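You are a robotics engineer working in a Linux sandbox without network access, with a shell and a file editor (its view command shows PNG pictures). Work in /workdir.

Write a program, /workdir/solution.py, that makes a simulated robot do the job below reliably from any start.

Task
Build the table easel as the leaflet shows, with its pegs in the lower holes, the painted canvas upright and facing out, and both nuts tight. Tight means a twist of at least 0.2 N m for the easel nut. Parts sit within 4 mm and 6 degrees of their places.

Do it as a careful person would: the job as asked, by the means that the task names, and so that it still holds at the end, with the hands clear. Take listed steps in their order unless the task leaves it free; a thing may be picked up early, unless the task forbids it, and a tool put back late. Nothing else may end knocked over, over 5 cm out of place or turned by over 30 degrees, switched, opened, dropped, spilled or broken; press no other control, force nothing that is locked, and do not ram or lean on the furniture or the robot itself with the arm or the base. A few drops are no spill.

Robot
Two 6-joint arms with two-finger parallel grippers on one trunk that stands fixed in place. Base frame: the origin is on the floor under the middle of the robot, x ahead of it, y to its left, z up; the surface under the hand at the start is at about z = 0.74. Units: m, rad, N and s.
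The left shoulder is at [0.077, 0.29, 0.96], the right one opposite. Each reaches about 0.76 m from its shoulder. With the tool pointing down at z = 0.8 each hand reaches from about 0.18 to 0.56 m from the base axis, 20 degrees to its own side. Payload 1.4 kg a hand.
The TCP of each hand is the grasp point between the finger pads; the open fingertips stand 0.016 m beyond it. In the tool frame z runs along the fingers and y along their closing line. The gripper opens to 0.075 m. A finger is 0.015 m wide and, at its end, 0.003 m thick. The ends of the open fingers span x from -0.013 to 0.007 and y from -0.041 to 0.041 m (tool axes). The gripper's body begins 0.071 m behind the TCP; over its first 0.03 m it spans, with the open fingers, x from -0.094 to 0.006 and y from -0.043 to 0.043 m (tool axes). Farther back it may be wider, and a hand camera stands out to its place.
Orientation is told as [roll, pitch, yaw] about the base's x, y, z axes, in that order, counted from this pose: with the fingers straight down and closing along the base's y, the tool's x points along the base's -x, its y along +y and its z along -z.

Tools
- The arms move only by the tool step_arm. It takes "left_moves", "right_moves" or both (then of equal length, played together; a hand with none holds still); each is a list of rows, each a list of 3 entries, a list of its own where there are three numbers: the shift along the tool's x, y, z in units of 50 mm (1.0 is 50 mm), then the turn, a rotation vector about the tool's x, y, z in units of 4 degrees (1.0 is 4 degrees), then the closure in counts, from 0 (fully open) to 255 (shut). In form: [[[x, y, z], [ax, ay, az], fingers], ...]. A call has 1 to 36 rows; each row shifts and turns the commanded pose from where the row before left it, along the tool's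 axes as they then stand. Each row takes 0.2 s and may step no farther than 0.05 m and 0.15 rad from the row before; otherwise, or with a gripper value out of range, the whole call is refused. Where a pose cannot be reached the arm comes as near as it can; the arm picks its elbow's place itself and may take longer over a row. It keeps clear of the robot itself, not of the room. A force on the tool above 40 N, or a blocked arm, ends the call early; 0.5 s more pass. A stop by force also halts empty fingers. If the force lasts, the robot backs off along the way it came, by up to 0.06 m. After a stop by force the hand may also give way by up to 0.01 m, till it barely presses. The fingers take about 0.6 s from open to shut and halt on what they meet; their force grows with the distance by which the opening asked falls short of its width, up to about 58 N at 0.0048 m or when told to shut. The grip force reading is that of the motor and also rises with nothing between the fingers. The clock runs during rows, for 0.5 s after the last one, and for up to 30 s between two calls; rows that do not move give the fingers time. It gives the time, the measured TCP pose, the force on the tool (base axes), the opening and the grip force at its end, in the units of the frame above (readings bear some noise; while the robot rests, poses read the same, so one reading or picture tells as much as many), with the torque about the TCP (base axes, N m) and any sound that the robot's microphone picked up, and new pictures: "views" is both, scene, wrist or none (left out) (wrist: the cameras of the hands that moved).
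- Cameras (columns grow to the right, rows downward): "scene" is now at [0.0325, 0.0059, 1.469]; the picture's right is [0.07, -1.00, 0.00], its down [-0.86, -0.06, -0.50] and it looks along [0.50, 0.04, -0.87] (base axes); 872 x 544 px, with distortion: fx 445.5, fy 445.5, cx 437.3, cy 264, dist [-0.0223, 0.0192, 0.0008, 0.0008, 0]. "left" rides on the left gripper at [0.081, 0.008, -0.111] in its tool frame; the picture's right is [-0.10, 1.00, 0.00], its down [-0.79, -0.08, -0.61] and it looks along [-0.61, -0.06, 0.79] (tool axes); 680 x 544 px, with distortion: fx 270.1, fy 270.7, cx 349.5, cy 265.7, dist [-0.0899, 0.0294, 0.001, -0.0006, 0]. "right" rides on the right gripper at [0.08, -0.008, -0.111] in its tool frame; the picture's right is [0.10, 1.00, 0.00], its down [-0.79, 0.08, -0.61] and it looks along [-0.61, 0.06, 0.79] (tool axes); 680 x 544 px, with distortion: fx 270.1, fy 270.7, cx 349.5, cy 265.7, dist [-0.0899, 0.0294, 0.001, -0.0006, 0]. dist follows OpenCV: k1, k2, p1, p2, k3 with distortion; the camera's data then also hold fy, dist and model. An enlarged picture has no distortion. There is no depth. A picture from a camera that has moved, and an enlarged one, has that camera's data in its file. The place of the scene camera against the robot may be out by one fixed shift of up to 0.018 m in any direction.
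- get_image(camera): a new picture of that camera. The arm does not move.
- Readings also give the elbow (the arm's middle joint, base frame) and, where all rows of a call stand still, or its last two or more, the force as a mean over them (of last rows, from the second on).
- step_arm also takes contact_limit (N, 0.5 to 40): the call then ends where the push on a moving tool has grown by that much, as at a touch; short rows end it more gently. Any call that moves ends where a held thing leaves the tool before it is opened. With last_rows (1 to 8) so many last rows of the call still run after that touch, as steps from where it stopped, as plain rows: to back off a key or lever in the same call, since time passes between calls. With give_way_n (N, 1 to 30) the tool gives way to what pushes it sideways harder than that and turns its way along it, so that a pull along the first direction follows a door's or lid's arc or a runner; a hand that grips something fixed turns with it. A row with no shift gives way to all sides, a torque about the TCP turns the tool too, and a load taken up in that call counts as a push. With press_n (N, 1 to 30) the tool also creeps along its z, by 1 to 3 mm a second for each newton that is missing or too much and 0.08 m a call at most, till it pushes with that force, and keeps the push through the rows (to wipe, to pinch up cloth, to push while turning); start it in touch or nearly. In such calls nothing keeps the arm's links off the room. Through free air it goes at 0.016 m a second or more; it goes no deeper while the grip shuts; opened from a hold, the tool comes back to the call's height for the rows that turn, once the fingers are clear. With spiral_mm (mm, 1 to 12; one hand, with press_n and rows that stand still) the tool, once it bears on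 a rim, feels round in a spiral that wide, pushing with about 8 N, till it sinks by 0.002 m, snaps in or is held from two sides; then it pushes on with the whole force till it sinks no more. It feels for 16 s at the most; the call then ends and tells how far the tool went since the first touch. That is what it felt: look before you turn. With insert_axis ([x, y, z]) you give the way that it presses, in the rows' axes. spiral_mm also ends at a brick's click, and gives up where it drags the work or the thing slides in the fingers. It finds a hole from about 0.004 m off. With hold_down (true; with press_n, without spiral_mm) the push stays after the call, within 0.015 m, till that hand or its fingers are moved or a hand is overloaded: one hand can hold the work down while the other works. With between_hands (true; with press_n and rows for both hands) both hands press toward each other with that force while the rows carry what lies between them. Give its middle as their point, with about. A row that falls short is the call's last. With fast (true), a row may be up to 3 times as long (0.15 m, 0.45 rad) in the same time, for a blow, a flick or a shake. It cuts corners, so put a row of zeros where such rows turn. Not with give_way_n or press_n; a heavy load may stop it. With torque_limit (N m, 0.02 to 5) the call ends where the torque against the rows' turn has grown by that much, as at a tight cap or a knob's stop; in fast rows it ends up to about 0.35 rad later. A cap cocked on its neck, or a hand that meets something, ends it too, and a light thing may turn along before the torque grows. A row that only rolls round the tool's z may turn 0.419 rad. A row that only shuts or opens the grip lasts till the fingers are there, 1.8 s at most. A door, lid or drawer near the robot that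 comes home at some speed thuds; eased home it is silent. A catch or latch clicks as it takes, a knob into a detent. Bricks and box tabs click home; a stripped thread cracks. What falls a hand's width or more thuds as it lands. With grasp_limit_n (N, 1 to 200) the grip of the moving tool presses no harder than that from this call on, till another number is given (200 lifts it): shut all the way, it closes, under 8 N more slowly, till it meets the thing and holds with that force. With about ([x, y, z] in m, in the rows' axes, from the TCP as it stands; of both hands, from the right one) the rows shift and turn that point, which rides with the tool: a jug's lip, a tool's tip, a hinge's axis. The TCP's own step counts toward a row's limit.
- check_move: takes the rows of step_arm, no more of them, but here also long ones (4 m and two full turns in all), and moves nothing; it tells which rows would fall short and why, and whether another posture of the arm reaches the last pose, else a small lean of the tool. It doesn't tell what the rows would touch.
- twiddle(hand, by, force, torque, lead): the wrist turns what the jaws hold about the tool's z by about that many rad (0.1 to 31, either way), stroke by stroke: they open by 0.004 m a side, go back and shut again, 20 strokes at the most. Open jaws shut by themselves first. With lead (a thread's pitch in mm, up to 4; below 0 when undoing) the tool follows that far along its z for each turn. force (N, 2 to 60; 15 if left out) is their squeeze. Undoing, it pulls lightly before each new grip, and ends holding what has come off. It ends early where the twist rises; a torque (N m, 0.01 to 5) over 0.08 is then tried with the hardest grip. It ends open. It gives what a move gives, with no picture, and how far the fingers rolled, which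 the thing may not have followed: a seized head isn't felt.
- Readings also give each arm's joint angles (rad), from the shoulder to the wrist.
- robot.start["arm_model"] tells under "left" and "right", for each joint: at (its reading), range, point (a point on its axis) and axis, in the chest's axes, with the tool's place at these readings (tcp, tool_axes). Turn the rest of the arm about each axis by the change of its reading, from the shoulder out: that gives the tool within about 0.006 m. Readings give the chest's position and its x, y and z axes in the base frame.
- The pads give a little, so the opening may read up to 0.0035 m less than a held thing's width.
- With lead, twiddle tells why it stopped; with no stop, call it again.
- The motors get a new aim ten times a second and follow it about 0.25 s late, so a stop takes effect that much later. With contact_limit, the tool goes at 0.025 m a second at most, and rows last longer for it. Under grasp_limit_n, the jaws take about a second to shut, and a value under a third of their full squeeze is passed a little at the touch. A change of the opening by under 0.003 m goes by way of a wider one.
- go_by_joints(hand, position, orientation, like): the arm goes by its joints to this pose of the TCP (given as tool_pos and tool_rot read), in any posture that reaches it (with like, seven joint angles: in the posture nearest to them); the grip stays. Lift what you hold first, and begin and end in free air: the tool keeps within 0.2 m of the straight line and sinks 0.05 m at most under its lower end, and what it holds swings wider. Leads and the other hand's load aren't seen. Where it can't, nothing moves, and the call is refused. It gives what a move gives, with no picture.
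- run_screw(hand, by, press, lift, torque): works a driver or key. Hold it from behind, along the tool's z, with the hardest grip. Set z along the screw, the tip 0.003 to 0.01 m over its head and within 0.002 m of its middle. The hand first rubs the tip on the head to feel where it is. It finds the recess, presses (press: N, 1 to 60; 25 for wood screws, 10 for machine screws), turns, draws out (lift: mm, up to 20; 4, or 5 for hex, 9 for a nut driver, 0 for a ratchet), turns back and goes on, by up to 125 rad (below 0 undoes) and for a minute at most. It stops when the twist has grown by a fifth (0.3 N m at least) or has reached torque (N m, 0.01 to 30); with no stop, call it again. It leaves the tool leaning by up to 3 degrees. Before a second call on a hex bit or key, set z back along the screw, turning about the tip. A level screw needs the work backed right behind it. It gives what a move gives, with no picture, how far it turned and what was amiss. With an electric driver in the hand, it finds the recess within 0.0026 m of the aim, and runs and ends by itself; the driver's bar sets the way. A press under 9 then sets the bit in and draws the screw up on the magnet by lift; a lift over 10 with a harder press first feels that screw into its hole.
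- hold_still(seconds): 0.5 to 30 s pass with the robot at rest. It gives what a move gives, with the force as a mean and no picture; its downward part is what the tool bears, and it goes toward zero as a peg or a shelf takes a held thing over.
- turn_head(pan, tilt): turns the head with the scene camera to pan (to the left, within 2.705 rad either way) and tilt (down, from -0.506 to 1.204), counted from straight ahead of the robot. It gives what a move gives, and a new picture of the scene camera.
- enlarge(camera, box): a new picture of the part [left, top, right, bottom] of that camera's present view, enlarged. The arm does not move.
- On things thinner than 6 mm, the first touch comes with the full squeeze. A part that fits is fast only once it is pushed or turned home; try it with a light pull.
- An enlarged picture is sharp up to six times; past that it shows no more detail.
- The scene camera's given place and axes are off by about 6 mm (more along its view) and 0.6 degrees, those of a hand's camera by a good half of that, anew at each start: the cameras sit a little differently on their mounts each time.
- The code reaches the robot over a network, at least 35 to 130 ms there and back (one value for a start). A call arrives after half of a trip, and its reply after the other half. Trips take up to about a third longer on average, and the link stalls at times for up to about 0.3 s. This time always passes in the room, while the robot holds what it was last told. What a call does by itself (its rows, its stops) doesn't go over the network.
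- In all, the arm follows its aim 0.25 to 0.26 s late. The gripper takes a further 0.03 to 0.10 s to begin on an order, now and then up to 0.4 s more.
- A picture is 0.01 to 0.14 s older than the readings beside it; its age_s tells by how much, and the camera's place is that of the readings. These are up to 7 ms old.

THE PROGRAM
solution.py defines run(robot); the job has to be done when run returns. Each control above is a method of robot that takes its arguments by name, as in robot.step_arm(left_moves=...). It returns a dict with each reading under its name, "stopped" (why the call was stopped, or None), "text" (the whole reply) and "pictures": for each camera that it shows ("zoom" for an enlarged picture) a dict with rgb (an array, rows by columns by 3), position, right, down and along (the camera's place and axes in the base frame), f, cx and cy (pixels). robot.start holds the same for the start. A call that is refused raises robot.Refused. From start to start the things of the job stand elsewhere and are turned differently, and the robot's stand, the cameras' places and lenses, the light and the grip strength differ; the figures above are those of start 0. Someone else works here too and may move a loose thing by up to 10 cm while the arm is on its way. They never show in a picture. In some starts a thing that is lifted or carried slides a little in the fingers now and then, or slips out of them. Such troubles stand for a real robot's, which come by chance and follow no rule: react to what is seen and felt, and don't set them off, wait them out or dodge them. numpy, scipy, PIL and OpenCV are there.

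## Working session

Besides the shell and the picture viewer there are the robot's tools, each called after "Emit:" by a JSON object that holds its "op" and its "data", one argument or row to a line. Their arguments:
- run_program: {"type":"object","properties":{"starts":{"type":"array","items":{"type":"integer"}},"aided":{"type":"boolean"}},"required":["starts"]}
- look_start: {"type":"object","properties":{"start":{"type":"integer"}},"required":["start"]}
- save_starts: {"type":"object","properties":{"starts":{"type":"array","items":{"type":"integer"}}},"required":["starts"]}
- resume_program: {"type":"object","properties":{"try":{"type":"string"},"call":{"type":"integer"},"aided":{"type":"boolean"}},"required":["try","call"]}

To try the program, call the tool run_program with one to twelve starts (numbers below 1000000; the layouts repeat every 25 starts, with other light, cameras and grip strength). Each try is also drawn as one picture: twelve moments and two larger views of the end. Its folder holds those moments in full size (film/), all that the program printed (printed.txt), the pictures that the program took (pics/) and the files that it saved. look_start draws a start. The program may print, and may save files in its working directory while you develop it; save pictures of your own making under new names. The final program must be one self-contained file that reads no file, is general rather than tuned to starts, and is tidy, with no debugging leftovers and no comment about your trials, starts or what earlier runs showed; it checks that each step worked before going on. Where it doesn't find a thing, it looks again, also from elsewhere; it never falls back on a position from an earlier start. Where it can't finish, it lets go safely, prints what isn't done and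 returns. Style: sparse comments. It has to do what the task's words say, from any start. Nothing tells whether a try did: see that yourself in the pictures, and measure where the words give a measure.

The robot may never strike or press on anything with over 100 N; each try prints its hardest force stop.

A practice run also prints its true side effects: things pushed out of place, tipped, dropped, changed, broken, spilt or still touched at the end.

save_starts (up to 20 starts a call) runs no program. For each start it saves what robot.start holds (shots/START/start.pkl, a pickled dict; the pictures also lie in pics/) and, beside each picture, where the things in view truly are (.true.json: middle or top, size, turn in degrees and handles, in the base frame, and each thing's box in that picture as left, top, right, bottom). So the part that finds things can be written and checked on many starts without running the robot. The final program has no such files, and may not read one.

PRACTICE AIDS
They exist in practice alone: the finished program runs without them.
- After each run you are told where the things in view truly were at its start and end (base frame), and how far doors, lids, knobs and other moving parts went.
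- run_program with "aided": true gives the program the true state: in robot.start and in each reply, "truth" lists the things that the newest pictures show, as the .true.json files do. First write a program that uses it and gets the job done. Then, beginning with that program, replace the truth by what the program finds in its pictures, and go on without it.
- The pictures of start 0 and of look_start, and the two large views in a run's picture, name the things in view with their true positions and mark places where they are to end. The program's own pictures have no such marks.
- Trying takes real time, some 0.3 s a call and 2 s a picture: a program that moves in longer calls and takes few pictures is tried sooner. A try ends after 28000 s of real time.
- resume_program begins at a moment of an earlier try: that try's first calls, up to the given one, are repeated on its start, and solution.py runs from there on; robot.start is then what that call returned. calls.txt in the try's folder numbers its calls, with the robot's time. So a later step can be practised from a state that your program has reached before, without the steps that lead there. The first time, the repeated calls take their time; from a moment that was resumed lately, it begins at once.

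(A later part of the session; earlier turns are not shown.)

```bash
cd /workdir/dev; cat plan.py
```

```text
import copy
import itertools
from bench import *

PADDING = np.r_[np.tile((0.016 - FINGER[:, 2]) * 0.035, 2), np.full(len(PALM), 0.004)]
NEVER = math.inf
PLATE = (SAME, Shape([(-300, 170, -431, 431, 788, 860)]))


class Grasp:
    """A tool pose T in a part's frame that has the point (mm) between the pads, depth mm along the fingers."""

    def __init__(self, point, close, down, tilt, width, cost=0., depth=16., spare=14.):
        R = np.array([np.cross(close, down), close, down]).T @ ry(math.radians(tilt))
        self.T = pose(R, np.array(point) / 1000 - R @ (-0.003, 0, depth / 1000))
        self.width, self.open, self.cost = width / 1000, (width + spare) / 1000, cost + (tilt / 60) ** 2
        self.final, self.skew = self, 0.

    def askew(self, pivot, turn, wider):
        """This grasp turned about a point (mm): a pinch that lines the part up with the pads once it is free."""
        other = copy.copy(self)
        other.skew = math.radians(np.linalg.norm(turn))
        other.T = mm(*pivot) @ pose(rot(np.radians(turn))) @ inv(mm(*pivot)) @ self.T
        other.open, other.cost = self.open + wider / 1000, self.cost + 3 * other.skew
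        return other


def from_above(spots, close, width, low, tilts=(0, 15, 30, 40, 50, 60)):
    return [Grasp((x, y, low + 7 * abs(math.sin(math.radians(a)))), c * close, -EZ, a, width, cost)
            for x, y, cost in spots for c in (1, -1) for a in sorted({s * a for a in tilts for s in (1, -1)})]


def both_sides(spots, y=0.):
    return list(dict.fromkeys((s * x, y, cost) for x, cost in spots for s in (1, -1)))


GRASPS = {
    'rail': from_above(both_sides([(0, 0), (28, 0.2), (88, 0.8)]), EY, 30, 4),
    'foot': from_above([(0, 30, 0), (0, -30, 0.8), (0, -52, 1.2), (0, 96, 0.6)], EX, 32, 4),
    'ledge': from_above(both_sides([(0, 0), (30, 0.2), (55, 0.4), (68, 0.5), (79, 0.6), (89, 0.8)], -9), EY, 46, 2.5, (0, 15, 30, 40, 46, 53, 60)),
    'head': from_above(both_sides([(0, 0), (25, 0.2), (50, 0.5), (74, 0.9)], -8), EY, 44, 2.5),
    'nut': [g for a in np.arange(0, 3.1, np.pi / 12) for g in from_above([(0, 0, 0)], rz(a) @ EY, 25.7, 3.5, (0, 12, 24, 36, 48))],
    'upright': [Grasp((0, 0, z), c * EX, d * EY, a, 18, abs(z - 95) / 100, 7) for z in (75, 95, 120, 145) for c in (1, -1) for d in (1, -1)
                for a in range(-40, 41, 10)],
    'peg': from_above([(0, -10, 0), (0, -13, 0.2)], EX, 13, -3.2, (0, 15, 25, 35, 42, 50)),
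    'canvas': [Grasp((x, 0, 114), c * EY, -EZ, a, 14, abs(x) / 100, 8, 10) for x in (-84, -30, -15, 0, 15, 30, 84) for c in (1, -1)
               for a in range(-70, 71, 10)],
}
PRESSES = [g for a in np.arange(0, 3.1, np.pi / 6)
           for g in from_above([(0, 60.8, 0), (0, 40, 0.1), (0, 24, 0.3), (0, 92, 0.7), (0, -45, 0.5)], rz(a) @ EY, 0, 18, (0, 15, 30, 45))]
PINCHES = {g: [g.askew((0, 0, 117), b * EX, 8 + b * 0.35) for b in (8, 16, 24, 32, 38, 44, 50)] for g in GRASPS['canvas']}


class Room:
    """What an arm has to keep clear of: solids and, if given, the other arm's balls."""

    def __init__(self, arm, solids, other=None):
        self.arm, self.solids, self.other = arm, list(solids), other

    def gap(self, q, opening, load=None, limit=0.04):
        """The least distance of the arm, and of the balls that it carries, from the room and from itself."""
        arm, own = self.arm, hand_balls(opening)
        own[:, 3] += PADDING
        own = own if load is None else np.vstack([own, load])
        hand = moved(arm.pose(q), own)
        links = moved(arm.base.T, link_balls(arm.side, q)) + (0, 0, 0, 0.006)
        balls = np.vstack([hand, links])
        least = ball_gap(hand, links[:12], clearance(balls, self.solids, limit))
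        if hand[:, 0].min() < 0.26:
            least = clearance(np.vstack([moved(fk(arm.side, q - arm.zero.q), own), links[10:]]), [PLATE], least, 0)
        return least if self.other is None else ball_gap(balls, self.other, least + 0.008) - 0.008

    def cost(self, T, opening, load=None, least=0.0012):
        """How awkward a tool pose is."""
        q = self.arm.solve(T, 0.035)
        if q is None:
            return NEVER
        gap = self.gap(q, opening, load, 0.004)
        if gap < least:
            return NEVER
        margin = min((q - LOW).min(), (HIGH - q).min(), (q[2] + 1.33) * 0.4)
        return 0.04 / margin + max(0, 0.003 - gap) * 300

    def way_out(self, T, opening, load=None, far=0.045, ways=None):
        """A pose that the tool can back off to in a straight line, or None."""
        for way in ways or (unit(EZ - T[:3, 2]), EZ, -T[:3, 2], unit(0.4 * EZ - T[:3, 2] * (1, 1, 0))):
            if all(self.cost(shift(*way * far * k) @ T, opening, load, least) < NEVER for k, least in ((1, 0.0035), (0.6, 0.001), (0.3, 0.001))):
                return shift(*way * far) @ T
        return None

    def route(self, start, goal, opening, load=None):
        """Joint angles that lead from start to goal with room to spare, or None."""
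        ends = [(q, self.gap(q, opening, load)) for q in (start, goal)]

        def spare(q):
            need = min([0.028] + [g - max(0.001, 0.3 * g) + 0.12 * np.abs(q - end) @ LEVER for end, g in ends])
            return self.gap(q, opening, load, 0.07) - need

        def free(a, b):
            length, at = np.abs(b - a) @ LEVER, 0.
            while at < length:
                room = spare(a + (b - a) * at / length)
                if room < 0:
                    return False
                at += max(room, 0.004) + 0.004
            return True

        if free(start, goal):
            return [start, goal]
        rng = np.random.default_rng(0)
        trees = [[(start, None)], [(goal, None)]]
        low, high = np.maximum(LOW + 0.1, (-1.7, -0.9, -1.2, -2.6, -9, -9)), np.minimum(HIGH - 0.1, (1.7, 1.2, 9, 9, 9, 9))
        for k in range(500):
            grown, other = trees[k % 2], trees[1 - k % 2]
            aim = grown[rng.integers(len(grown))][0] + rng.normal(0, 0.25, 6) + (0, -0.25, 0, 0, 0, 0) if k % 6 < 4 else rng.uniform(low, high)
            aim = np.clip(aim, np.minimum(low, grown[0][0]), np.maximum(high, grown[0][0]))
            near = min(grown, key=lambda n: np.abs(n[0] - aim) @ LEVER)
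            aim = near[0] + (aim - near[0]) * min(1, 0.3 / (np.abs(aim - near[0]) @ LEVER + 1e-9))
            if spare(aim) < 0 or not free(near[0], aim):
                continue
            grown.append((aim, near))
            meet = min(other, key=lambda n: np.abs(n[0] - aim) @ LEVER)
            if free(aim, meet[0]):
                halves = [[], []]
                for half, node in ((halves[k % 2], grown[-1]), (halves[1 - k % 2], meet)):
                    while node:
                        half.append(node[0])
                        node = node[1]
                return self.shortened(halves[0][::-1] + halves[1], free)
        return None

    @staticmethod
    def shortened(path, free):
        for _ in range(3):
            dense = [q for a, b in zip(path, path[1:]) for q in (a, (2 * a + b) / 3, (a + 2 * b) / 3)] + path[-1:]
            path, k = dense[:1], 0
            while k < len(dense) - 1:
                k = next((j for j in range(len(dense) - 1, k + 1, -1) if free(dense[k], dense[j])), k + 1)
                path.append(dense[k])
            path = path[::-1]
        return path[::-1]


def carried(kind, T):
    """The balls of a part that the tool holds at T in the part's frame."""
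    return moved(inv(T), SKIN[kind])


FEET = [mm(x, -60.8) for x in (60, -60)]
FLOOR = SOCKET @ mm(z=4.6)
MIDDLE = mm(0, -60.8) @ FLOOR
HALF_TURN = pose(rz(np.pi))


class Slot:
    """A part's place T in the easel's frame, the slots that it goes on, and the shifts (mm, own axes) by which it comes there.

    The part meets them at its point key, mouth mm before it is home."""

    def __init__(self, kind, T, shifts, on=(), key=(0, 0, 0), mouth=0., span=0.1, turns=(SAME,)):
        self.kind, self.T, self.shifts, self.on, self.turns, self.part = kind, T, [mm(*s) for s in shifts], on, turns, None
        self.key, self.mouth, self.span = mm(*key) @ pose(rx(np.pi / 2 * (kind == 'peg'))), mouth / 1000, span

    def cost(self, room, easel, T, opening):
        """How awkward it is to put the part in with the tool at T in its frame."""
        W = easel @ self.T
        if any(room.arm.solve(W @ s @ T, 0.035) is None for s in self.shifts + [SAME]):
            return NEVER
        room = Room(room.arm, room.solids + [(W, SHAPES[self.kind])], room.other)
        cost = room.cost(W @ T, opening)
        if cost == NEVER or room.way_out(W @ T, opening, far=0.03) is None:
            return NEVER
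        room.solids.pop()
        return max([cost] + [room.cost(W @ s @ T, opening - 0.008) for s in self.shifts])

    def best_turn(self, room, easel, T, opening):
        return min(self.turns, key=lambda turn: self.cost(room, easel, turn @ T, opening))


class Thread(Slot):
    """A nut's place, which the tool has to be able to turn around."""

    def arc(self, room, W, T, opening):
        """The angles about the axis of W, from high to low, between which the tool can turn at T in that frame."""
        step = math.radians(10)
        fine = [all(room.cost(W @ mm(z=z) @ pose(rz(k * step)) @ T, opening, least=0.002) < NEVER for z in (12, 0)) for k in range(36)]
        run, best = 0, (0, 0)
        for k, ok in enumerate(fine + fine):
            run = (run + 1) * ok
            best = max(best, (min(run, 21), k))
        return best[1] * step, (best[1] - max(0, best[0] - 1)) * step

    def cost(self, room, easel, T, opening):
        high, low = self.arc(room, easel @ self.T, T, opening)
        return 4 / (high - low) if high - low > 0.8 else NEVER

    def best_turn(self, room, easel, T, opening):
        return pose(rz(self.arc(room, easel @ self.T, T, opening)[0] - 0.1))


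def easel_slots(side=1):
    """The steps of the leaflet; of two like parts, the one on that side of the easel comes first."""
    either, rolls = (SAME, HALF_TURN), [pose(ry(a)) for a in np.radians(np.arange(-75, 46, 15))]
    rail = Slot('rail', SAME, [(0, 0, 30)], turns=either)
    feet = [Slot('foot', T, [(0, 0, 36), (0, 0, 18)], [rail], (0, 60.8, 9), 9, 0.11) for T in FEET[::side]]
    uprights = [Slot('upright', f.T @ FLOOR, [(0, 0, 48), (0, 0, 25)], [f], (0, 0, 0), 27.7, 0.1, either) for f in feet]
    pegs = [Slot('peg', u.T @ mm(0, -6, 62), [(0, -32, 0), (0, -14, 0)], [u], (0, 12, 0), 13, 0.07, rolls) for u in uprights]
    ledge = Slot('ledge', MIDDLE @ mm(z=68.5), [(0, 0, z) for z in (178, 150, 120, 90, 60, 30)], uprights, (0, 0, 0), 143.8, 0.17)
    canvas = Slot('canvas', MIDDLE @ mm(0, -13, 82.5), [(0, -16, 24), (0, -6, 12)], [ledge], (0, 0, 0), 8, 0.2)
    head = Slot('head', MIDDLE @ mm(z=212.3), [(0, 0, 40), (0, 0, 18)], uprights, (0, 0, 0), 20.7, 0.16)
    nuts = [Thread('nut', u.T @ mm(z=226.4), [(0, 0, 26)], [u], (0, 0, 0), 6.6, 0.07) for u in uprights]
    return [rail, *feet, *uprights, *pegs, ledge, canvas, head, *nuts]


SITE = Shape([(-118, 118, -143, 68, 0, 60)])
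RESTING = {'head': mm(z=2.6) @ pose(rx(-0.2)), 'peg': mm(z=6.5), 'upright': mm(z=6) @ LYING}


def cover(T, points):
    """The chart's cells under the outline of some points."""
    hull = cv2.convexHull(((apply(T, points)[:, :2] - Chart.LOW) / Chart.CELL)[:, ::-1].astype(np.int32))
    return cv2.fillConvexPoly(np.zeros(Chart.SIZE, np.uint8), hull, 1) > 0


def depth(mask):
    return cv2.distanceTransform(mask.astype(np.uint8), cv2.DIST_L2, 3) * Chart.CELL


class Planner(Bench):
    """Chooses the easel's site, grasps, and places to put things down."""

    def __init__(self, robot):
        super().__init__(robot)
        self.slots, self.site = easel_slots(), None

    @property
    def easel(self):
        return self.slots[0].part.world if self.slots[0].part else self.site

    def solids(self, but=()):
        return [t.solid for t in self.things if t not in but] + self.fixtures

    def room(self, arm, but=()):
        return Room(arm, self.solids(list(but) + [arm.held]), self.other(arm).balls())

    def loose(self, kind=None):
        built = [s.part for s in self.slots] + self.boards
        return [t for t in self.things if t not in built and kind in (None, t.kind)]

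    def built_before(self, slot, easel):
        solids = [(easel @ s.T, SHAPES[s.kind]) for s in self.slots[:self.slots.index(slot)]]
        return solids + [t.solid for t in self.boards + self.loose('canvas') * (slot.kind != 'canvas')] + self.fixtures

    def endings(self, slot, easel):
        """The cost of putting a slot's part in, for each arm and grasp that can."""
        found = {}
        for arm in self.arms:
            room = Room(arm, self.built_before(slot, easel))
            costs = {}
            for grasp in GRASPS[slot.kind]:
                key = round(grasp.T[2, 0], 3) if slot.kind == 'nut' else grasp
                if key not in costs:
                    costs[key] = min(slot.cost(room, easel, turn @ grasp.T, grasp.open - 0.004) for turn in slot.turns)
                if costs[key] < NEVER:
                    found[arm, grasp] = costs[key] + grasp.cost
        return found

    def holds(self, kind, W, pairs, but=(), enough=999):
        """The cost of taking a part from W, or of putting it there, for those of the arms and grasps that can."""
        found, around = {}, self.solids(but)
        for arm, final in pairs:
            for grasp in [final] + PINCHES.get(final, []):
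                T = W @ grasp.T
                if T[2, 2] > -0.2 or arm.solve(T, 0.035) is None:
                    continue
                room = Room(arm, around + [(W, SHAPES[kind])])
                cost = room.cost(T, grasp.open)
                if cost < NEVER and room.way_out(T, grasp.open) is not None and self.lift(Room(arm, around), kind, W, grasp) is not None:
                    found[arm, grasp] = cost + grasp.cost - final.cost
            if len(found) >= enough:
                break
        return found

    @staticmethod
    def lift(room, kind, W, grasp):
        """Where the tool can go with a part that it has gripped at W, or None."""
        T = W @ grasp.T
        if kind == 'canvas':
            return next((up for up in [shift(z=0.042) @ T] if room.cost(up, grasp.width) < NEVER), None)
        for way in (EZ, unit(2 * EZ - T[:3, 2] * (1, 1, 0)), unit(EZ - 2 * T[:3, 2] * (1, 1, 0))):
            if all(room.cost(shift(*way * far) @ T, grasp.width, carried(kind, grasp.T), least) < NEVER
                   for far, least in ((0.035, 0.003), (0.018, -0.002))):
                return shift(*way * 0.035) @ T
        return None

    def levels(self):
        """The heights of the table and of the boards, each with the distance of the chart's cells from its rim."""
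        on_boards = [cover(b.world, b.shape.points) for b in self.boards]
        X = self.table.place(np.indices(Chart.SIZE).transpose(1, 2, 0))
        table = self.clear & ~on_boards[0] & ~on_boards[1] & (X[..., 0] > self.edge + 0.012)
        return [(TABLE, depth(table))] + [(TABLE + 0.006, depth(on)) for on in on_boards]

    def choose_site(self):
        """A place on the bare table where one arm has the easel's back and the other its front within easy reach."""
        inside, best = self.levels()[0][1], (NEVER, None)
        soles = np.vstack([apply(T, SKIN['foot'][::4, :3]) for T in FEET] + [SKIN['rail'][::4, :3] * 0.9])
        for side, turn, x, y in itertools.product((1, -1), range(10, 36, 5), np.arange(0.41, 0.56, 0.01), np.arange(-0.04, 0.18, 0.01)):
            site = pose(rz(math.radians(90 - side * (90 - turn))), (x, side * y, TABLE))
            room = inside[self.table.cells(apply(site, soles))].min()
            cost = ((x - 0.435) / 0.04) ** 2 + ((y - 0.11) / 0.06) ** 2 + ((turn - 18 - 70 * y) / 12) ** 2 + 1.5 * (side < 0)
            cost += 0.04 / (min(room, 0.035) + 1e-4) + 100 * (room < 0.012)
            if cost < best[0]:
                best = min(best, (cost + 0.5 * len(self.blockers(site)), site), key=lambda b: b[0])
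        return best[1]

    def places(self, part):
        """Poses at which a part would lie flat and free, outside the site."""
        shape, chart = part.shape, self.table
        taken = cover(self.easel, SITE.points)
        for thing in self.things:
            for hull in thing.shape.hulls[thing in self.boards:] if thing is not part else ():
                taken |= cover(thing.world, hull)
        rest = RESTING.get(part.kind, SAME)
        rest = shift(*-apply(rest, shape.centre) * (1, 1, 0)) @ rest
        outline = apply(rest, SKIN[part.kind][::3, :3])
        grid = np.stack(np.meshgrid(np.arange(0.24, 0.63, 0.015), np.arange(-0.58, 0.5, 0.015), [0]), -1).reshape(-1, 3)
        apart, found = depth(~taken), []
        for z, inside in self.levels():
            spots = grid[np.minimum(inside, apart)[chart.cells(grid)] > 0.016]
            for yaw in np.radians(np.arange(0, 1 if part.kind == 'nut' else 360, 15)) if len(spots) else ():
                at = chart.cells(spots[:, None] + outline @ rz(yaw).T)
                room = np.minimum(inside[at].min(1) + 0.004, apart[at].min(1))
                found += [(r, pose(rz(yaw), p + z * EZ) @ rest) for p, r in zip(spots, room) if r > 0.01]
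        return found

    def stopover(self, part, starts, endings):
        """The best place to put a part down, with the arm and grasp that take it there, or None."""
        places, rng = self.places(part), np.random.default_rng(1)
        firsts = sorted(starts, key=lambda k: starts[k] + k[1].cost)
        seconds = sorted(endings, key=endings.get)
        best, count = (NEVER, None), 0
        for k in np.argsort([rng.random() - 15 * min(room, 0.03) for room, _ in places])[:700]:
            room, W = places[k]
            if not any(arm.solve(W @ grasp.T) is not None for arm, grasp in firsts[:40]):
                continue
            onward = self.holds(part.kind, W, seconds[:40], [part], 3)
            there = self.holds(part.kind, W, firsts[:40], [part], 3) if onward else {}
            for pair, cost in there.items():
                cost += starts[pair] + pair[1].cost + min(c + endings[k] for k, c in onward.items()) + 1.5 / len(onward) + 0.008 / room
                cost += np.linalg.norm(W[:3, 3] - part.world[:3, 3])
                best = min(best, (cost, (*pair, W)), key=lambda b: b[0])
            count += bool(there)
            if count >= 12:
                break
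        return best[1]

    def pairs(self, kind):
        return [(arm, grasp) for arm in self.arms for grasp in GRASPS[kind]]

    def blockers(self, easel):
        return [t for t in self.loose() if t.kind != 'rail' and clearance(moved(t.world, SKIN[t.kind]) + (0, 0, 0.01, 0), [(easel, SITE)]) < 0]
```

```bash
cd /workdir/dev; cat bench.py find.py parts.py belief.py harness.py mock.py
```

```text
from arm import *
from find import *

TRUNK = (SAME, Shape([(-200, 70, -130, 130, 700, 1600)]))


class Bench:
    """The robot, its cameras and what is known of the things on the table."""

    def __init__(self, robot):
        self.robot, self.belief = robot, Belief()
        self.things, self.fixtures, self.boards, self.head = [], [TRUNK], [], None
        self.arms = [Arm(self, name, robot.start) for name in ('left', 'right')]
        self.lenses = {name: {k: v for k, v in p.items() if k != 'rgb'} | {'size': np.array(p['rgb'].shape[1::-1])}
                       for name, p in robot.start['pictures'].items()}

    def call(self, control, **arguments):
        reply = getattr(self.robot, control)(**arguments)
        if 'left_tool_pos' in reply:
            for arm in self.arms:
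                arm.take(reply)
        return reply

    def other(self, arm):
        return self.arms[arm is self.arms[0]]

    def add(self, kind, T, cov):
        self.things.append(self.belief.add(Frame(T, None, kind), cov))
        return self.things[-1]

    def shoot(self, arm=None, at=None, zoom=1.):
        """A view from an arm's camera or the head's, enlarged around a point if there is one."""
        eye, name = (arm.camera, arm.name) if arm else (self.head, 'scene')
        if at is None:
            return View(self.call('get_image', camera=name)['pictures'][name], eye)
        x = apply(inv(eye.world), at)
        return View(self.enlarged(name, x[:2] / x[2], zoom), eye)

    def enlarged(self, name, slope, zoom):
        lens = self.lenses[name]
        r2, half = min(slope @ slope, 1.5), lens['size'] / zoom / 2
        u = slope * (1 + lens['dist'][0] * r2 + lens['dist'][1] * r2 * r2) * lens['f'] + (lens['cx'], lens['cy'])
        u = np.clip(u, half, lens['size'] - half)
        return self.call('enlarge', camera=name, box=[int(k) for k in np.r_[u - half, u + half]])['pictures']['zoom']

    def screens(self, but=()):
        return [t.solid for t in self.things if t not in but] + [(SAME, Balls(a.balls())) for a in self.arms]

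    @staticmethod
    def blur(view, W, P, rough=False):
        """The error that a look at the points P leaves, however well the edges fit, for their frame W."""
        centre = P.mean(0)
        ray = centre - apply(inv(W), view.eye)
        floor = spread(0.08 + 0.3 * np.linalg.norm(ray), 0.12) + rough * spread(2, 0.4)
        extent = np.cov(P.T) + 1e-6 * np.eye(3)
        floor[3:, 3:] += 0.00011 ** 2 * np.linalg.inv(np.trace(extent) * np.eye(3) - extent)
        floor[:3, :3] += np.outer(ray, ray) * (0.002 + 0.00012 / (0.001 + P.std(0).max())) ** 2
        return adjoint(shift(*centre)) @ floor @ adjoint(shift(*centre)).T

    def sight(self, view, group, least=0.72, rough=False):
        """Fits things that move together to a view and, if they are seen there, learns from it."""
        root = group[0]
        W = root.world
        cov = self.belief.doubt(root, view.frame) + self.blur(view, W, root.shape.P, rough)
        fit = search(view, W, cov, [(inv(W) @ t.world, t.shape) for t in group], self.screens(group))
        fit.good = fit.count >= 14 and fit.quality > least and fit.cost < 22
        if fit.good:
            self.belief.measure(root, view.frame, inv(view.T) @ fit.W, fit.seen, self.blur(view, W, fit.trace.P, rough))
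        self.trace(view, group, fit)
        return fit

    def ground(self, thing):
        """Takes in that a thing rests on what is under it."""
        balls, under = moved(thing.world, SKIN[thing.kind]), [t.solid for t in self.things if t is not thing]
        lifts = np.arange(0.012, -0.012, -0.0005)
        k = next((k for k, dz in enumerate(lifts) if clearance(balls + (0, 0, dz, 0), under) < -0.0007), 0)
        if k:
            M = adjoint(inv(thing.world) @ shift(*thing.middle))
            self.belief.insist(thing, None, shift(z=lifts[k - 1]) @ thing.world, M @ spread((300, 300, 1), 300) @ M.T)

    def trace(self, view, group, fit):
        pass

    def note(self, *words):
        pass

    def showing(self, view, things):
        seen = [view.project(apply(t.world, SKIN[t.kind][:, :3])) for t in things]
        return [t for t, (u, z) in zip(things, seen) if (view.inside(u) & (z > 0.02)).mean() > 0.2]

    def survey_view(self):
        zoom = 1300 / self.lenses['scene']['f']
        return View(stitch([self.enlarged('scene', np.array([u, v]), zoom) for v in (-0.17, 0.2) for u in (-0.6, 0, 0.6)]), self.head)

    def chart(self, view, but=()):
        screens = self.screens(list(but) + self.boards)
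        return Chart(view, TABLE + 0.016, screens, [b.solid for b in self.boards])

    def survey(self):
        """Finds the boards, what lies ready on them, the table's edge and the leaflet."""
        picture = self.call('turn_head', pan=0, tilt=0.95)['pictures']['scene']
        self.head = self.belief.add(Frame(camera_pose(picture)), spread(9, 0.5))
        view = self.survey_view()
        chart = Chart(view, TABLE + 0.006, self.screens(), [])
        X = chart.place(np.indices(Chart.SIZE).transpose(1, 2, 0))
        on_table = np.cumsum(cv2.blur(chart.bare.astype(np.float32), (301, 3)) > 0.3, 0) > 0
        for kind, side in (('upright board', 1), ('canvas board', -1)):
            vote = (chart.board + 0.6 * chart.wood) * on_table
            spots = chart.oblongs(vote, SHAPES[kind].high[0] * 2, 0.3, np.radians(np.arange(-105, -74, 2.5)), 1, X[..., 1] * side > 0.05)
            board = self.add(kind, spots[0][1], spread((9, 9, 0.1), (0.02, 0.02, 2.5)))
            if not self.sight(view, [board], 0.55, True).good:
                raise Trouble('the %s is not to be seen' % kind)
            self.boards.append(board)
        lying = LYING @ pose(rz(np.pi)) @ mm(z=-116.5)
        ready = [('upright', 0, mm(0, y, 20) @ lying, spread((1.5, 0.3, 3), (0.2, 1, 0.5))) for y in (-125, -75)]
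        ready += [('peg', 1, mm(x, -108.5, 12.5), spread((1, 2, 0.4), (1, 1, 2))) for x in (30, 85)]
        ready += [('canvas', 1, mm(0, 118, 6), spread((2, 1, 0.3), (1.5, 0.3, 0.7)))]
        for kind, k, T, cov in ready:
            thing = self.add(kind, SAME, 0)
            self.belief.put(thing, self.boards[k], T, cov)
            self.belief.attach(thing, None)
        self.discover(view, ['rail', 'foot', 'foot', 'ledge', 'head', 'nut', 'nut'], on_table)
        for thing in self.things[2:7]:
            self.sight(view, [thing])
        chart = Chart(view, TABLE, self.screens(), [b.solid for b in self.boards])
        rows = cv2.blur((chart.bare & (chart.light > -0.3)).astype(np.float32), (1, 9))[:, 230:530] > 0.5
        self.edge = chart.place((np.percentile(rows.argmax(0), 35), 0))[0]
        clear = (chart.bare | ~chart.shown | (chart.red > 0.03) & (chart.red < 0.22) | (chart.yellow > 0.1) & (chart.red > 0))
        tape = (chart.red < -0.3) & (chart.yellow < -0.4) & (X[..., 1] < 0)
        self.clear = cv2.medianBlur(((clear | tape) & (X[..., 0] > self.edge)).astype(np.uint8), 15) > 0
        self.table = chart
        paper = chart.shown & (chart.yellow < -0.15) & (np.abs(chart.red + 0.1) < 0.12) & (chart.light > -0.1) & (X[..., 0] > 0.6)
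        paper = X[cv2.erode((paper & (np.abs(X[..., 1]) < 0.35)).astype(np.uint8), np.ones((9, 9))) > 0] * 1000
        if len(paper):
            x = np.percentile(paper[:, 0], 0.1) - 12
            self.fixtures.append((SAME, Shape([(x, x + 200, paper[:, 1].min() - 15, paper[:, 1].max() + 15, 740, 1030)])))
        self.table.view = None

    def discover(self, view, kinds, wanted=None, lost=()):
        """Looks for parts anywhere in a view. The lost ones are moved to where they are found, others are added."""
        chart = self.chart(view, lost)
        lost, found, known = list(lost), [], [t.solid for t in self.things[2:] if t not in lost]
        for kind, fit in find_parts(chart, kinds, self.screens(lost + self.boards), known, wanted):
            thing = next((t for t in lost if t.kind == kind), None) or self.add(kind, SAME, 0)
            lost = [t for t in lost if t is not thing]
            M = adjoint(shift(*thing.shape.centre))
            ray = unit(fit.W[:3, 3] - view.eye) @ fit.W[:3, :3]
            cov = spread(2, (5, 2, 2) if kind in BARS else 8)
            cov[:3, :3] += np.outer(ray, ray) * 0.004 ** 2
            self.belief.put(thing, None, fit.W, M @ cov @ M.T)
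            self.sight(view, [thing])
            found.append(thing)
        for thing in found:
            self.ground(thing)
        return found

    def all(self, kind):
        return [t for t in self.things if t.kind == kind]
from vision import *
from parts import *

SAME = np.eye(4)
LYING = pose(rz(np.pi / 2) @ rx(np.pi / 2))
BARS = {
    'rail': [mm()],
    'foot': [pose(rz(a)) @ mm(0, -23.5) for a in (-np.pi / 2, np.pi / 2)],
    'ledge': [pose(rz(a)) @ mm(0, 9.4, 3) for a in (0, np.pi)],
    'head': [pose(rz(a)) @ mm(0, 8, 6) @ pose(rx(-0.12)) for a in (0, np.pi)],
    'upright': [pose(rz(a)) @ LYING @ mm(0, 12, -106) for a in (0, np.pi)],
}


def ramp(x, low, high):
    return np.clip((x - low) / (high - low), 0, 1)


class Chart:
    """A view laid flat on a level, in colours relative to the bare table's. Rows run along x, columns along y."""
    CELL, LOW, SIZE = 0.002, np.array([0.12, -0.76]), (420, 760)

    def __init__(self, view, level, screens, boards):
        self.view, self.level = view, level
        grid = np.stack(np.meshgrid(*map(np.arange, self.SIZE), indexing='ij'), -1)
        X = self.place(grid)
        u, z = view.project(X)
        light = np.log(cv2.remap(cv2.GaussianBlur(view.light, (0, 0), 1), u.astype(np.float32), None, cv2.INTER_LINEAR,
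                                 borderMode=cv2.BORDER_REPLICATE))
        coarse = X[1::3, 1::3].reshape(-1, 3)
        hidden = np.zeros(len(coarse), bool)
        for T, shape in screens:
            hidden |= shape.hides(apply(inv(T), coarse), apply(inv(T), view.eye), shape.halo + 0.002)
        hidden = hidden.reshape(X[1::3, 1::3].shape[:2]).astype(np.uint8)
        self.shown = view.inside(u, 2) & (z > 0.02) & (cv2.resize(hidden, self.SIZE[::-1], interpolation=cv2.INTER_NEAREST) == 0)
        tones = np.dstack([light[..., 1], light[..., 0] - light[..., 1], light[..., 1] - light[..., 2]])
        bare = self.shown & (X[..., 0] > 0.36) & (X[..., 0] < 0.8) & (np.abs(X[..., 1]) < 0.55) & (tones[..., 2] > 0.1)
        for T, shape in boards:
            bare &= (np.abs(apply(inv(T), X)[..., :2]) > shape.high[:2] + 0.01).any(-1)
        sample = tones[bare] if bare.sum() > 50 else tones.reshape(-1, 3)
        table = np.median(sample[sample[:, 0] >= np.median(sample[:, 0])], 0)
        table = np.median(sample[np.abs(sample[:, 1] - table[1]) < 0.04], 0)
        self.light, self.red, self.yellow = (tones - table).transpose(2, 0, 1)
        self.bare = self.shown & (np.abs(self.red) < 0.055) & (np.abs(self.yellow) < 0.11) & (self.light > -0.45)
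        warm = ramp(self.red, 0.03, 0.07) * ramp(self.red, 0.4, 0.3) * ramp(self.yellow, -0.2, -0.1)
        pale = ramp(self.light + 1.6 * self.yellow, -0.38, -0.18)
        self.wood, self.board = warm * pale, warm * (1 - pale)

    def place(self, cells):
        xy = self.LOW + np.asarray(cells) * self.CELL
        return np.concatenate([xy, np.full(xy.shape[:-1] + (1,), self.level)], -1)

    def cells(self, X):
        at = np.clip(np.round((X[..., :2] - self.LOW) / self.CELL).astype(int), 0, np.array(self.SIZE) - 1)
        return at[..., 0], at[..., 1]

    def oblongs(self, vote, length, width, yaws, keep, wanted=None):
        """Poses on the table, x along the length, of the oblongs that gather most votes beyond their surroundings'."""
        vote = cv2.resize((vote * self.shown).astype(np.float32), None, fx=0.5, fy=0.5, interpolation=cv2.INTER_AREA)
        n = int(math.hypot(length, width) / self.CELL / 4) + 5
        d = np.stack(np.meshgrid(*[np.arange(-n, n + 1) * 2 * self.CELL] * 2, indexing='ij'), -1)
        scores = []
        for yaw in yaws:
            beyond = (np.abs(d @ rz(yaw)[:2, :2]) - (length / 2, width / 2)).max(-1)
            core, rim = ramp(beyond, 0.002, -0.002), (beyond > 0.008) & (beyond < 0.02)
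            scores.append(cv2.filter2D(vote, -1, (core / core.sum() - 0.4 * rim / rim.sum()).astype(np.float32),
                                       borderType=cv2.BORDER_CONSTANT))
        scores = np.array(scores)
        best = scores.max(0) if wanted is None else scores.max(0) * wanted[::2, ::2]
        return [(best[i, j], pose(rz(yaws[scores[:, i, j].argmax()]), self.place((2 * i + 0.5, 2 * j + 0.5)) * (1, 1, 0) + TABLE * EZ))
                for i, j in peaks(best, 9, keep)]

    def share(self, layer, T, shape):
        """The mean of a layer over the shown part of a solid's middle."""
        P = apply(T, shape.centre + (shape.P[::5] - shape.centre) * 0.8)
        at = self.cells(self.view.on_level(self.view.project(P)[0], self.level))
        return (layer[at] * self.shown[at]).sum() / max(1, self.shown[at].sum())


def find_bars(chart, kinds, others, wanted):
    """Fits of the wooden bars that the chart shows, as (kind, fit), best first."""
    found = []
    for score, T in chart.oblongs(chart.wood, 0.18, 0.032, np.arange(0, np.pi, np.pi / 45), 4 + 2 * len(kinds), wanted):
        if score < 0.22:
            break
        hidden = 1 - chart.shown[chart.cells(apply(T, np.outer(np.linspace(-0.11, 0.11, 23), EX)))].mean()
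        cov = spread((9 + 50 * hidden, 6, 5), (7, 3, 3))
        for kind in dict.fromkeys(kinds):
            for lie in BARS[kind]:
                M = adjoint(inv(lie))
                fit = search(chart.view, T @ lie, M @ cov @ M.T, [(SAME, SHAPES[kind])], others, 2)
                if fit.quality > 0.7 and fit.count > 50 and chart.share(chart.bare, fit.W, SHAPES[kind]) < 0.15:
                    found.append((kind, fit))
    return sorted(found, key=lambda c: -c[1].count ** 0.5 * (c[1].quality - 0.62) + 0.02 * c[1].cost)


def find_brass(chart, kinds, others, wanted):
    """Fits of the nuts and pegs that the chart shows, as (kind, fit), best first."""
    brass = cv2.GaussianBlur((ramp(chart.yellow, 0.22, 0.36) * (chart.red > -0.12) * chart.shown).astype(np.float32), (0, 0), 4.5)
    found = []
    for cell in peaks(brass * wanted, 13, 8):
        if brass[tuple(cell)] < 0.15:
            break
        at = chart.view.on_level(chart.view.project(chart.place(cell))[0], TABLE + 0.011)
        lies = {'nut': [SAME] + [pose(rz(a) @ rx(0.55)) for a in np.arange(0, 6, 1.05)],
                'peg': [pose(rz(a)) for a in np.arange(0, 6.2, 0.52)]}
        for kind in dict.fromkeys(kinds):
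            shape = SHAPES[kind]
            for lie in lies[kind]:
                fit = search(chart.view, shift(*at) @ lie @ shift(*-shape.centre), spread(3.5, (9, 9, 1) if kind == 'nut' else (4, 1, 10)),
                             [(SAME, shape)], others, 2)
                if fit.quality > 0.75 and fit.count > 20 and chart.share(chart.bare, fit.W, shape) < 0.25:
                    found.append((kind, fit))
    return sorted(found, key=lambda c: -c[1].count ** 0.5 * (c[1].quality - 0.62) + 0.02 * c[1].cost)


def overlap(a, b):
    """The share of solid a that lies within solid b's outline, seen from above."""
    P = apply(inv(b[0]) @ a[0], a[1].centre + (a[1].P[::4] - a[1].centre) * 0.8)
    return b[1].hides(P - inv(b[0])[:3, 2] * 0.05, P.mean(0) + inv(b[0])[:3, 2] * 5, 0.002).mean()


def find_parts(chart, kinds, others, known, wanted=None):
    """One fit for as many of the kinds as the chart shows apart from the known solids."""
    wanted = np.ones(Chart.SIZE) if wanted is None else wanted
    left, chosen = list(kinds), []
    for finder, group in ((find_bars, BARS), (find_brass, ('nut', 'peg'))):
        group = [k for k in kinds if k in group]
        for kind, fit in finder(chart, group, others, wanted) if group else ():
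            solid = fit.W, SHAPES[kind]
            if kind in left and all(min(overlap(solid, s), overlap(s, solid)) < 0.25 for s in known):
                left.remove(kind)
                known = known + [solid]
                chosen.append((kind, fit))
    return chosen
from geom import *

TABLE = 0.74
LEAN = rx(-math.radians(10))
SOCKET = pose(LEAN, (0, 0, 0.018))

SHAPES = {
    'rail': Shape([(-100, 100, -15, 15, 0, 18)], [(-76.5, -43.5, -15, 15, 9, 18), (43.5, 76.5, -15, 15, 9, 18)]),
    'foot': Shape([(-16, 16, -64, 111, 0, 18)], [(-16, 16, 45.3, 76.3, 0, 9)],
                  parts=[(SOCKET, Shape([(-15, 15, -12.7, 12.7, -6, 32.3)], [(-9.5, 9.5, -6.5, 6.5, -6, 32.3)]))],
                  lines=[((-15, y, 18), (15, y, 18)) for y in (-12.9, 12.9)]),
    'upright': Shape([(-9, 9, -6, 6, 0, 212.3)], rods=[((0, 0, 212.3), (0, 0, 233), 2.8, 1)],
                     rims=[((0, y, z), EY, 3.2) for z in (62, 87) for y in (-6, 6)]),
    'peg': Shape(rods=[((0, -22.2, 0), (0, 0, 0), 6.5, 0, 1), ((0, 0, 0), (0, 12, 0), 3)]),
    'ledge': Shape([(-100, 100, -31.9, 13.9, 0, 13.8), (-100, 100, -31.9, -26, 13.8, 20.8)],
                   [(-70, -50, -6.9, 6.9, 0, 13.8), (50, 70, -6.9, 6.9, 0, 13.8)]),
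    'canvas': Shape([(-90, 90, -7, 7, 0, 129)]),
    'head': Shape([(-85, 85, -29.9, 13.9, 0, 13.8), (-85, 85, -29.9, -24.1, -7, 0)], rims=[((x, 0, 13.8), EZ, 3.75) for x in (-60, 60)]),
    'nut': Shape(rods=[((0, 0, 4), (0, 0, 14), 12.75, 0, 1), ((0, 0, 0), (0, 0, 4), 8, 0)], rims=[((0, 0, 14), EZ, 3.3)]),
    'canvas board': Shape([(-120, 120, -150, 150, 0, 6)] + [(x - 11, x + 11, y - 4.5, y + 4.5, 6, 36) for x in (-51, 51) for y in (105.5, 130.5)]),
    'upright board': Shape([(-130, 130, -150, 150, 0, 6)] + [(x - 5, x + 5, -137, 76, 6, 14) for x in (-55, 55)]
                           + [(x - 4.5, x + 4.5, 102, 142, 6, 15) for x in (-35, 35)]),
}
from parts import *


class Frame:
    """An uncertain pose within a parent frame; a part, if it has a kind."""

    def __init__(self, T, parent=None, kind=None):
        self.T, self.parent, self.kind = T.copy(), parent, kind
        self.shape = SHAPES.get(kind)

    @property
    def world(self):
        return self.T if self.parent is None else self.parent.world @ self.T

    @property
    def middle(self):
        return apply(self.world, self.shape.centre)

    @property
    def solid(self):
        return self.world, self.shape

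    def lineage(self):
        return [self] + ([] if self.parent is None else self.parent.lineage())

    def twists(self):
        return adjoint(self.world)

    def bump(self, d):
        self.T = self.T @ nudge(d)


class Belief:
    """One Kalman filter over the errors of all frames: cameras, arms and parts."""

    def __init__(self):
        self.slots, self.P = {}, np.zeros((0, 0))

    def add(self, frame, cov):
        n = len(self.P)
        self.slots[frame] = slice(n, n + 6)
        self.P = np.pad(self.P, (0, 6))
        self.P[n:, n:] = cov
        return frame

    def rates(self, frame, base):
        """How each error moves frame against base, along and about frame's own axes."""
        A = np.zeros((6, len(self.P)))
        for sign, end in ((1, frame), (-1, base)):
            for f in end.lineage() if end else ():
                A[:, self.slots[f]] += sign * f.twists()
        return adjoint(inv(frame.world)) @ A

    def doubt(self, frame, base):
        A = self.rates(frame, base)
        return A @ self.P @ A.T

    def loosen(self, frame, cov, at=None):
        """Adds doubt, given in the frame's own axes or in those of the pose at."""
        M = np.eye(6) if at is None else adjoint(inv(frame.world) @ at)
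        s = self.slots[frame]
        self.P[s, s] += M @ cov @ M.T

    def fade(self, frame, keep, cov):
        """Forgets the share 1 - keep of each of a frame's errors, in favour of cov."""
        s = self.slots[frame]
        self.P[s] *= keep[:, None]
        self.P[:, s] *= keep
        self.P[s, s] += cov * np.sqrt(np.outer(1 - keep ** 2, 1 - keep ** 2))

    def put(self, frame, parent, T, cov):
        frame.parent, frame.T = parent, T.copy()
        self.fade(frame, np.zeros(6), cov)

    def turn(self, frame, T):
        """Gives a symmetric part other axes."""
        s, M = self.slots[frame], adjoint(inv(T))
        self.P[s] = M @ self.P[s]
        self.P[:, s] = self.P[:, s] @ M.T
        frame.T = frame.T @ T

    def attach(self, frame, parent):
        F = np.eye(len(self.P))
        F[self.slots[frame]] = self.rates(frame, parent)
        self.P = F @ self.P @ F.T
        frame.T, frame.parent = frame.world if parent is None else inv(parent.world) @ frame.world, parent

    def measure(self, frame, base, T, seen, floor):
        """Takes in that frame is best thought at T within base, after a look worth the information seen."""
        done = np.zeros(len(self.P))
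        for _ in range(3):
            A = self.rates(frame, base)
            S = A @ self.P @ A.T + floor
            miss = offset(frame.world, T if base is None else base.world @ T) + A @ done
            step = self.P @ A.T @ np.linalg.solve(S, miss) - done
            for f, s in self.slots.items():
                f.bump(step[s])
            done += step
        B = A @ self.P
        self.P = self.P - B.T @ np.linalg.solve(np.eye(6) + seen @ S, seen) @ B
        self.P = (self.P + self.P.T) / 2

    def insist(self, frame, base, T, cov):
        """Takes in that frame lies at T within base, give or take cov."""
        W, S = frame.world, self.doubt(frame, base) + spread(0.01, 0.01)
        W = W @ nudge(S @ np.linalg.solve(S + cov, offset(W, T if base is None else base.world @ T)))
        self.measure(frame, base, W if base is None else inv(base.world) @ W, np.linalg.inv(cov), spread(0.01, 0.01))
import pickle,glob,os,time,traceback,json
from job import *
import util
np.set_printoptions(precision=4,suppress=True,linewidth=190)
def fmt(w):
    if isinstance(w,np.ndarray) and w.shape==(6,): return '[%.1f %.1f %.1f|%.1f %.1f %.1f]'%(*(w[:3]*1e3),*np.degrees(w[3:]))
    if isinstance(w,(float,np.floating)): return '%.4g'%w
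    return str(w)
class Dev(Job):
    def __init__(s,robot):
        s.n=0;s.t=0;s.pic=0;s.last=None;s.tr=[];super().__init__(robot)
    def note(s,*w,f='log.txt'):
        open(f,'a').write('%d %.0fs '%(s.n,s.t)+' '.join(map(fmt,w))+'\n')
        if f=='log.txt':s.note(*w,f='all.txt')
    def call(s,control,**k):
        r=super().call(control,**k);s.n+=1;s.t=r.get('time_s',s.t)
        if r.get('stopped'):s.note('STOPPED',control,r['stopped'])
        if 'left_tool_pos' in r:
            s.reply={k:v for k,v in r.items() if k!='pictures'}
            extra=[l for l in r['text'].split('\n') if any(w in l.lower() for w in('sound','click','thud','crack','heard'))]
            if extra:s.note('SOUND',extra)
            open('replies.txt','a').write(f'--- {s.n} {control}\n'+r['text']+'\n')
        return r
    def trace(s,view,group,fit):
        if s.last is not view:s.pic+=1;s.tr=[];s.last=view
        s.tr.append(fit.trace);r=group[0]
        if fit.count:s.note('  pic',s.pic,'+'.join(t.kind for t in group[:2])+('..' if len(group)>2 else ''),'OK' if fit.good else 'BAD','n%d q%.2f c%.1f'%(fit.count,fit.quality,fit.cost),offset(fit.prior,fit.W),f='all.txt')
        os.makedirs('ov',exist_ok=True);im=util.overlay(view,s.tr)
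        cv2.imwrite('ov/%03d.jpg'%s.pic,im[:,:,::-1],[1,85])
    def __getstate__(s):
        return {k:v for k,v in s.__dict__.items() if k not in('robot','last','tr')}|dict(last=None,tr=[])
    def mark(s,name):
        s.note('MARK',name,time.strftime('%H:%M:%S'),'cpu %.0f'%time.process_time());c=s.__class__;s.__class__=Dev;pickle.dump(s,open('ck_%d.pkl'%s.n,'wb'));s.__class__=c
        open('/workdir/runs/marks.txt','a').write(json.dumps([os.getcwd(),s.n,s.t,name,s.arms[0].read.tolist(),s.arms[1].read.tolist()])+'\n')
        if name==s.stop:raise KeyboardInterrupt
def refresh(j):
    for o,n in zip(j.slots,easel_slots(1 if j.site is None or j.site[0,0]>0 else -1)):
        o.__class__=n.__class__;o.__dict__.update({k:v for k,v in n.__dict__.items() if k not in('part','on')})
    for a in j.arms:a.angles=getattr(a,'angles',None) or j.reply[a.name+'_joint angles']
    for t in j.things:t.shape=SHAPES[t.kind]
def start(robot,cls=Dev,stop=None):
    if robot.start.get('time_s',1)==0: j=cls(robot)
    else:
        q=np.r_[read_joints(robot.start,'left'),read_joints(robot.start,'right')];st=os.getcwd().split('_start')[-1].split('_')[0]
        M=[m for m in map(json.loads,open('/workdir/runs/marks.txt')) if m[0].split('_start')[-1].split('_')[0]==st and os.path.exists(f'{m[0]}/ck_{m[1]}.pkl')]
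        d,n=min(M[::-1],key=lambda m:np.abs(np.r_[m[4],m[5]]-q).max()+1e-4*abs(m[2]-robot.start.get('time_s',m[2])))[:2]
        j=pickle.load(open(f'{d}/ck_{n}.pkl','rb'));j.__class__=cls;j.robot=robot;refresh(j);j.note('RESUMED',d,n)
    j.stop=stop;t0=time.time()
    try:j.build()
    except KeyboardInterrupt:pass
    except Exception:
        j.note(traceback.format_exc());print(traceback.format_exc()[-200:]);j.stop=None;j.mark('failed')
    print('end',j.n,'%.0f s sim, %.0f s real'%(j.t,time.time()-t0))
    return j
from plan import *
from truth import *
import pickle
np.set_printoptions(precision=3,suppress=True,linewidth=170)
class R0:
    def __init__(s,n):s.start=pickle.load(open(f'/workdir/shots/{n}/start.pkl','rb'))
def mock(n,cls=Planner):
    if n>5:
        b=pickle.load(open(f'/tmp/bench{n}.pkl','rb'));b.__class__=cls;b.slots,b.site=easel_slots(),None;return b
    b=cls(R0(n))
    for a in b.arms:
        a.base.T=np.eye(4);a.read=ik(a.side,pose(rz(1.22*a.side)@DOWN,(.13,.56*a.side,.98)));a.refresh()
    F=true_frames(true_things(n))
    for k in('upright board','canvas board'):b.boards.append(b.add(k,[f for f in F if f.kind==k][0].T,spread(1,1)))
    for f in F:
        if 'board' not in f.kind:
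            T=f.T.copy()
            if f.kind=='peg':T=pose(T[:3,:3],f.middle-T[:3,:3]@f.shape.centre)
            b.add(f.kind,T,spread(1,1))
    b.edge=b.boards[1].T[0,3]-.15-EDGE.get(n,.05)
    b.table=Chart.__new__(Chart);b.table.level=TABLE;X=b.table.place(np.indices(Chart.SIZE).transpose(1,2,0))
    b.clear=(X[...,0]>b.edge)&(X[...,1]<b.boards[0].T[1,3]+.14)&(X[...,1]>b.boards[1].T[1,3]-.33)
    return b
EDGE={}
import __main__
class R:pass
__main__.R=R
```

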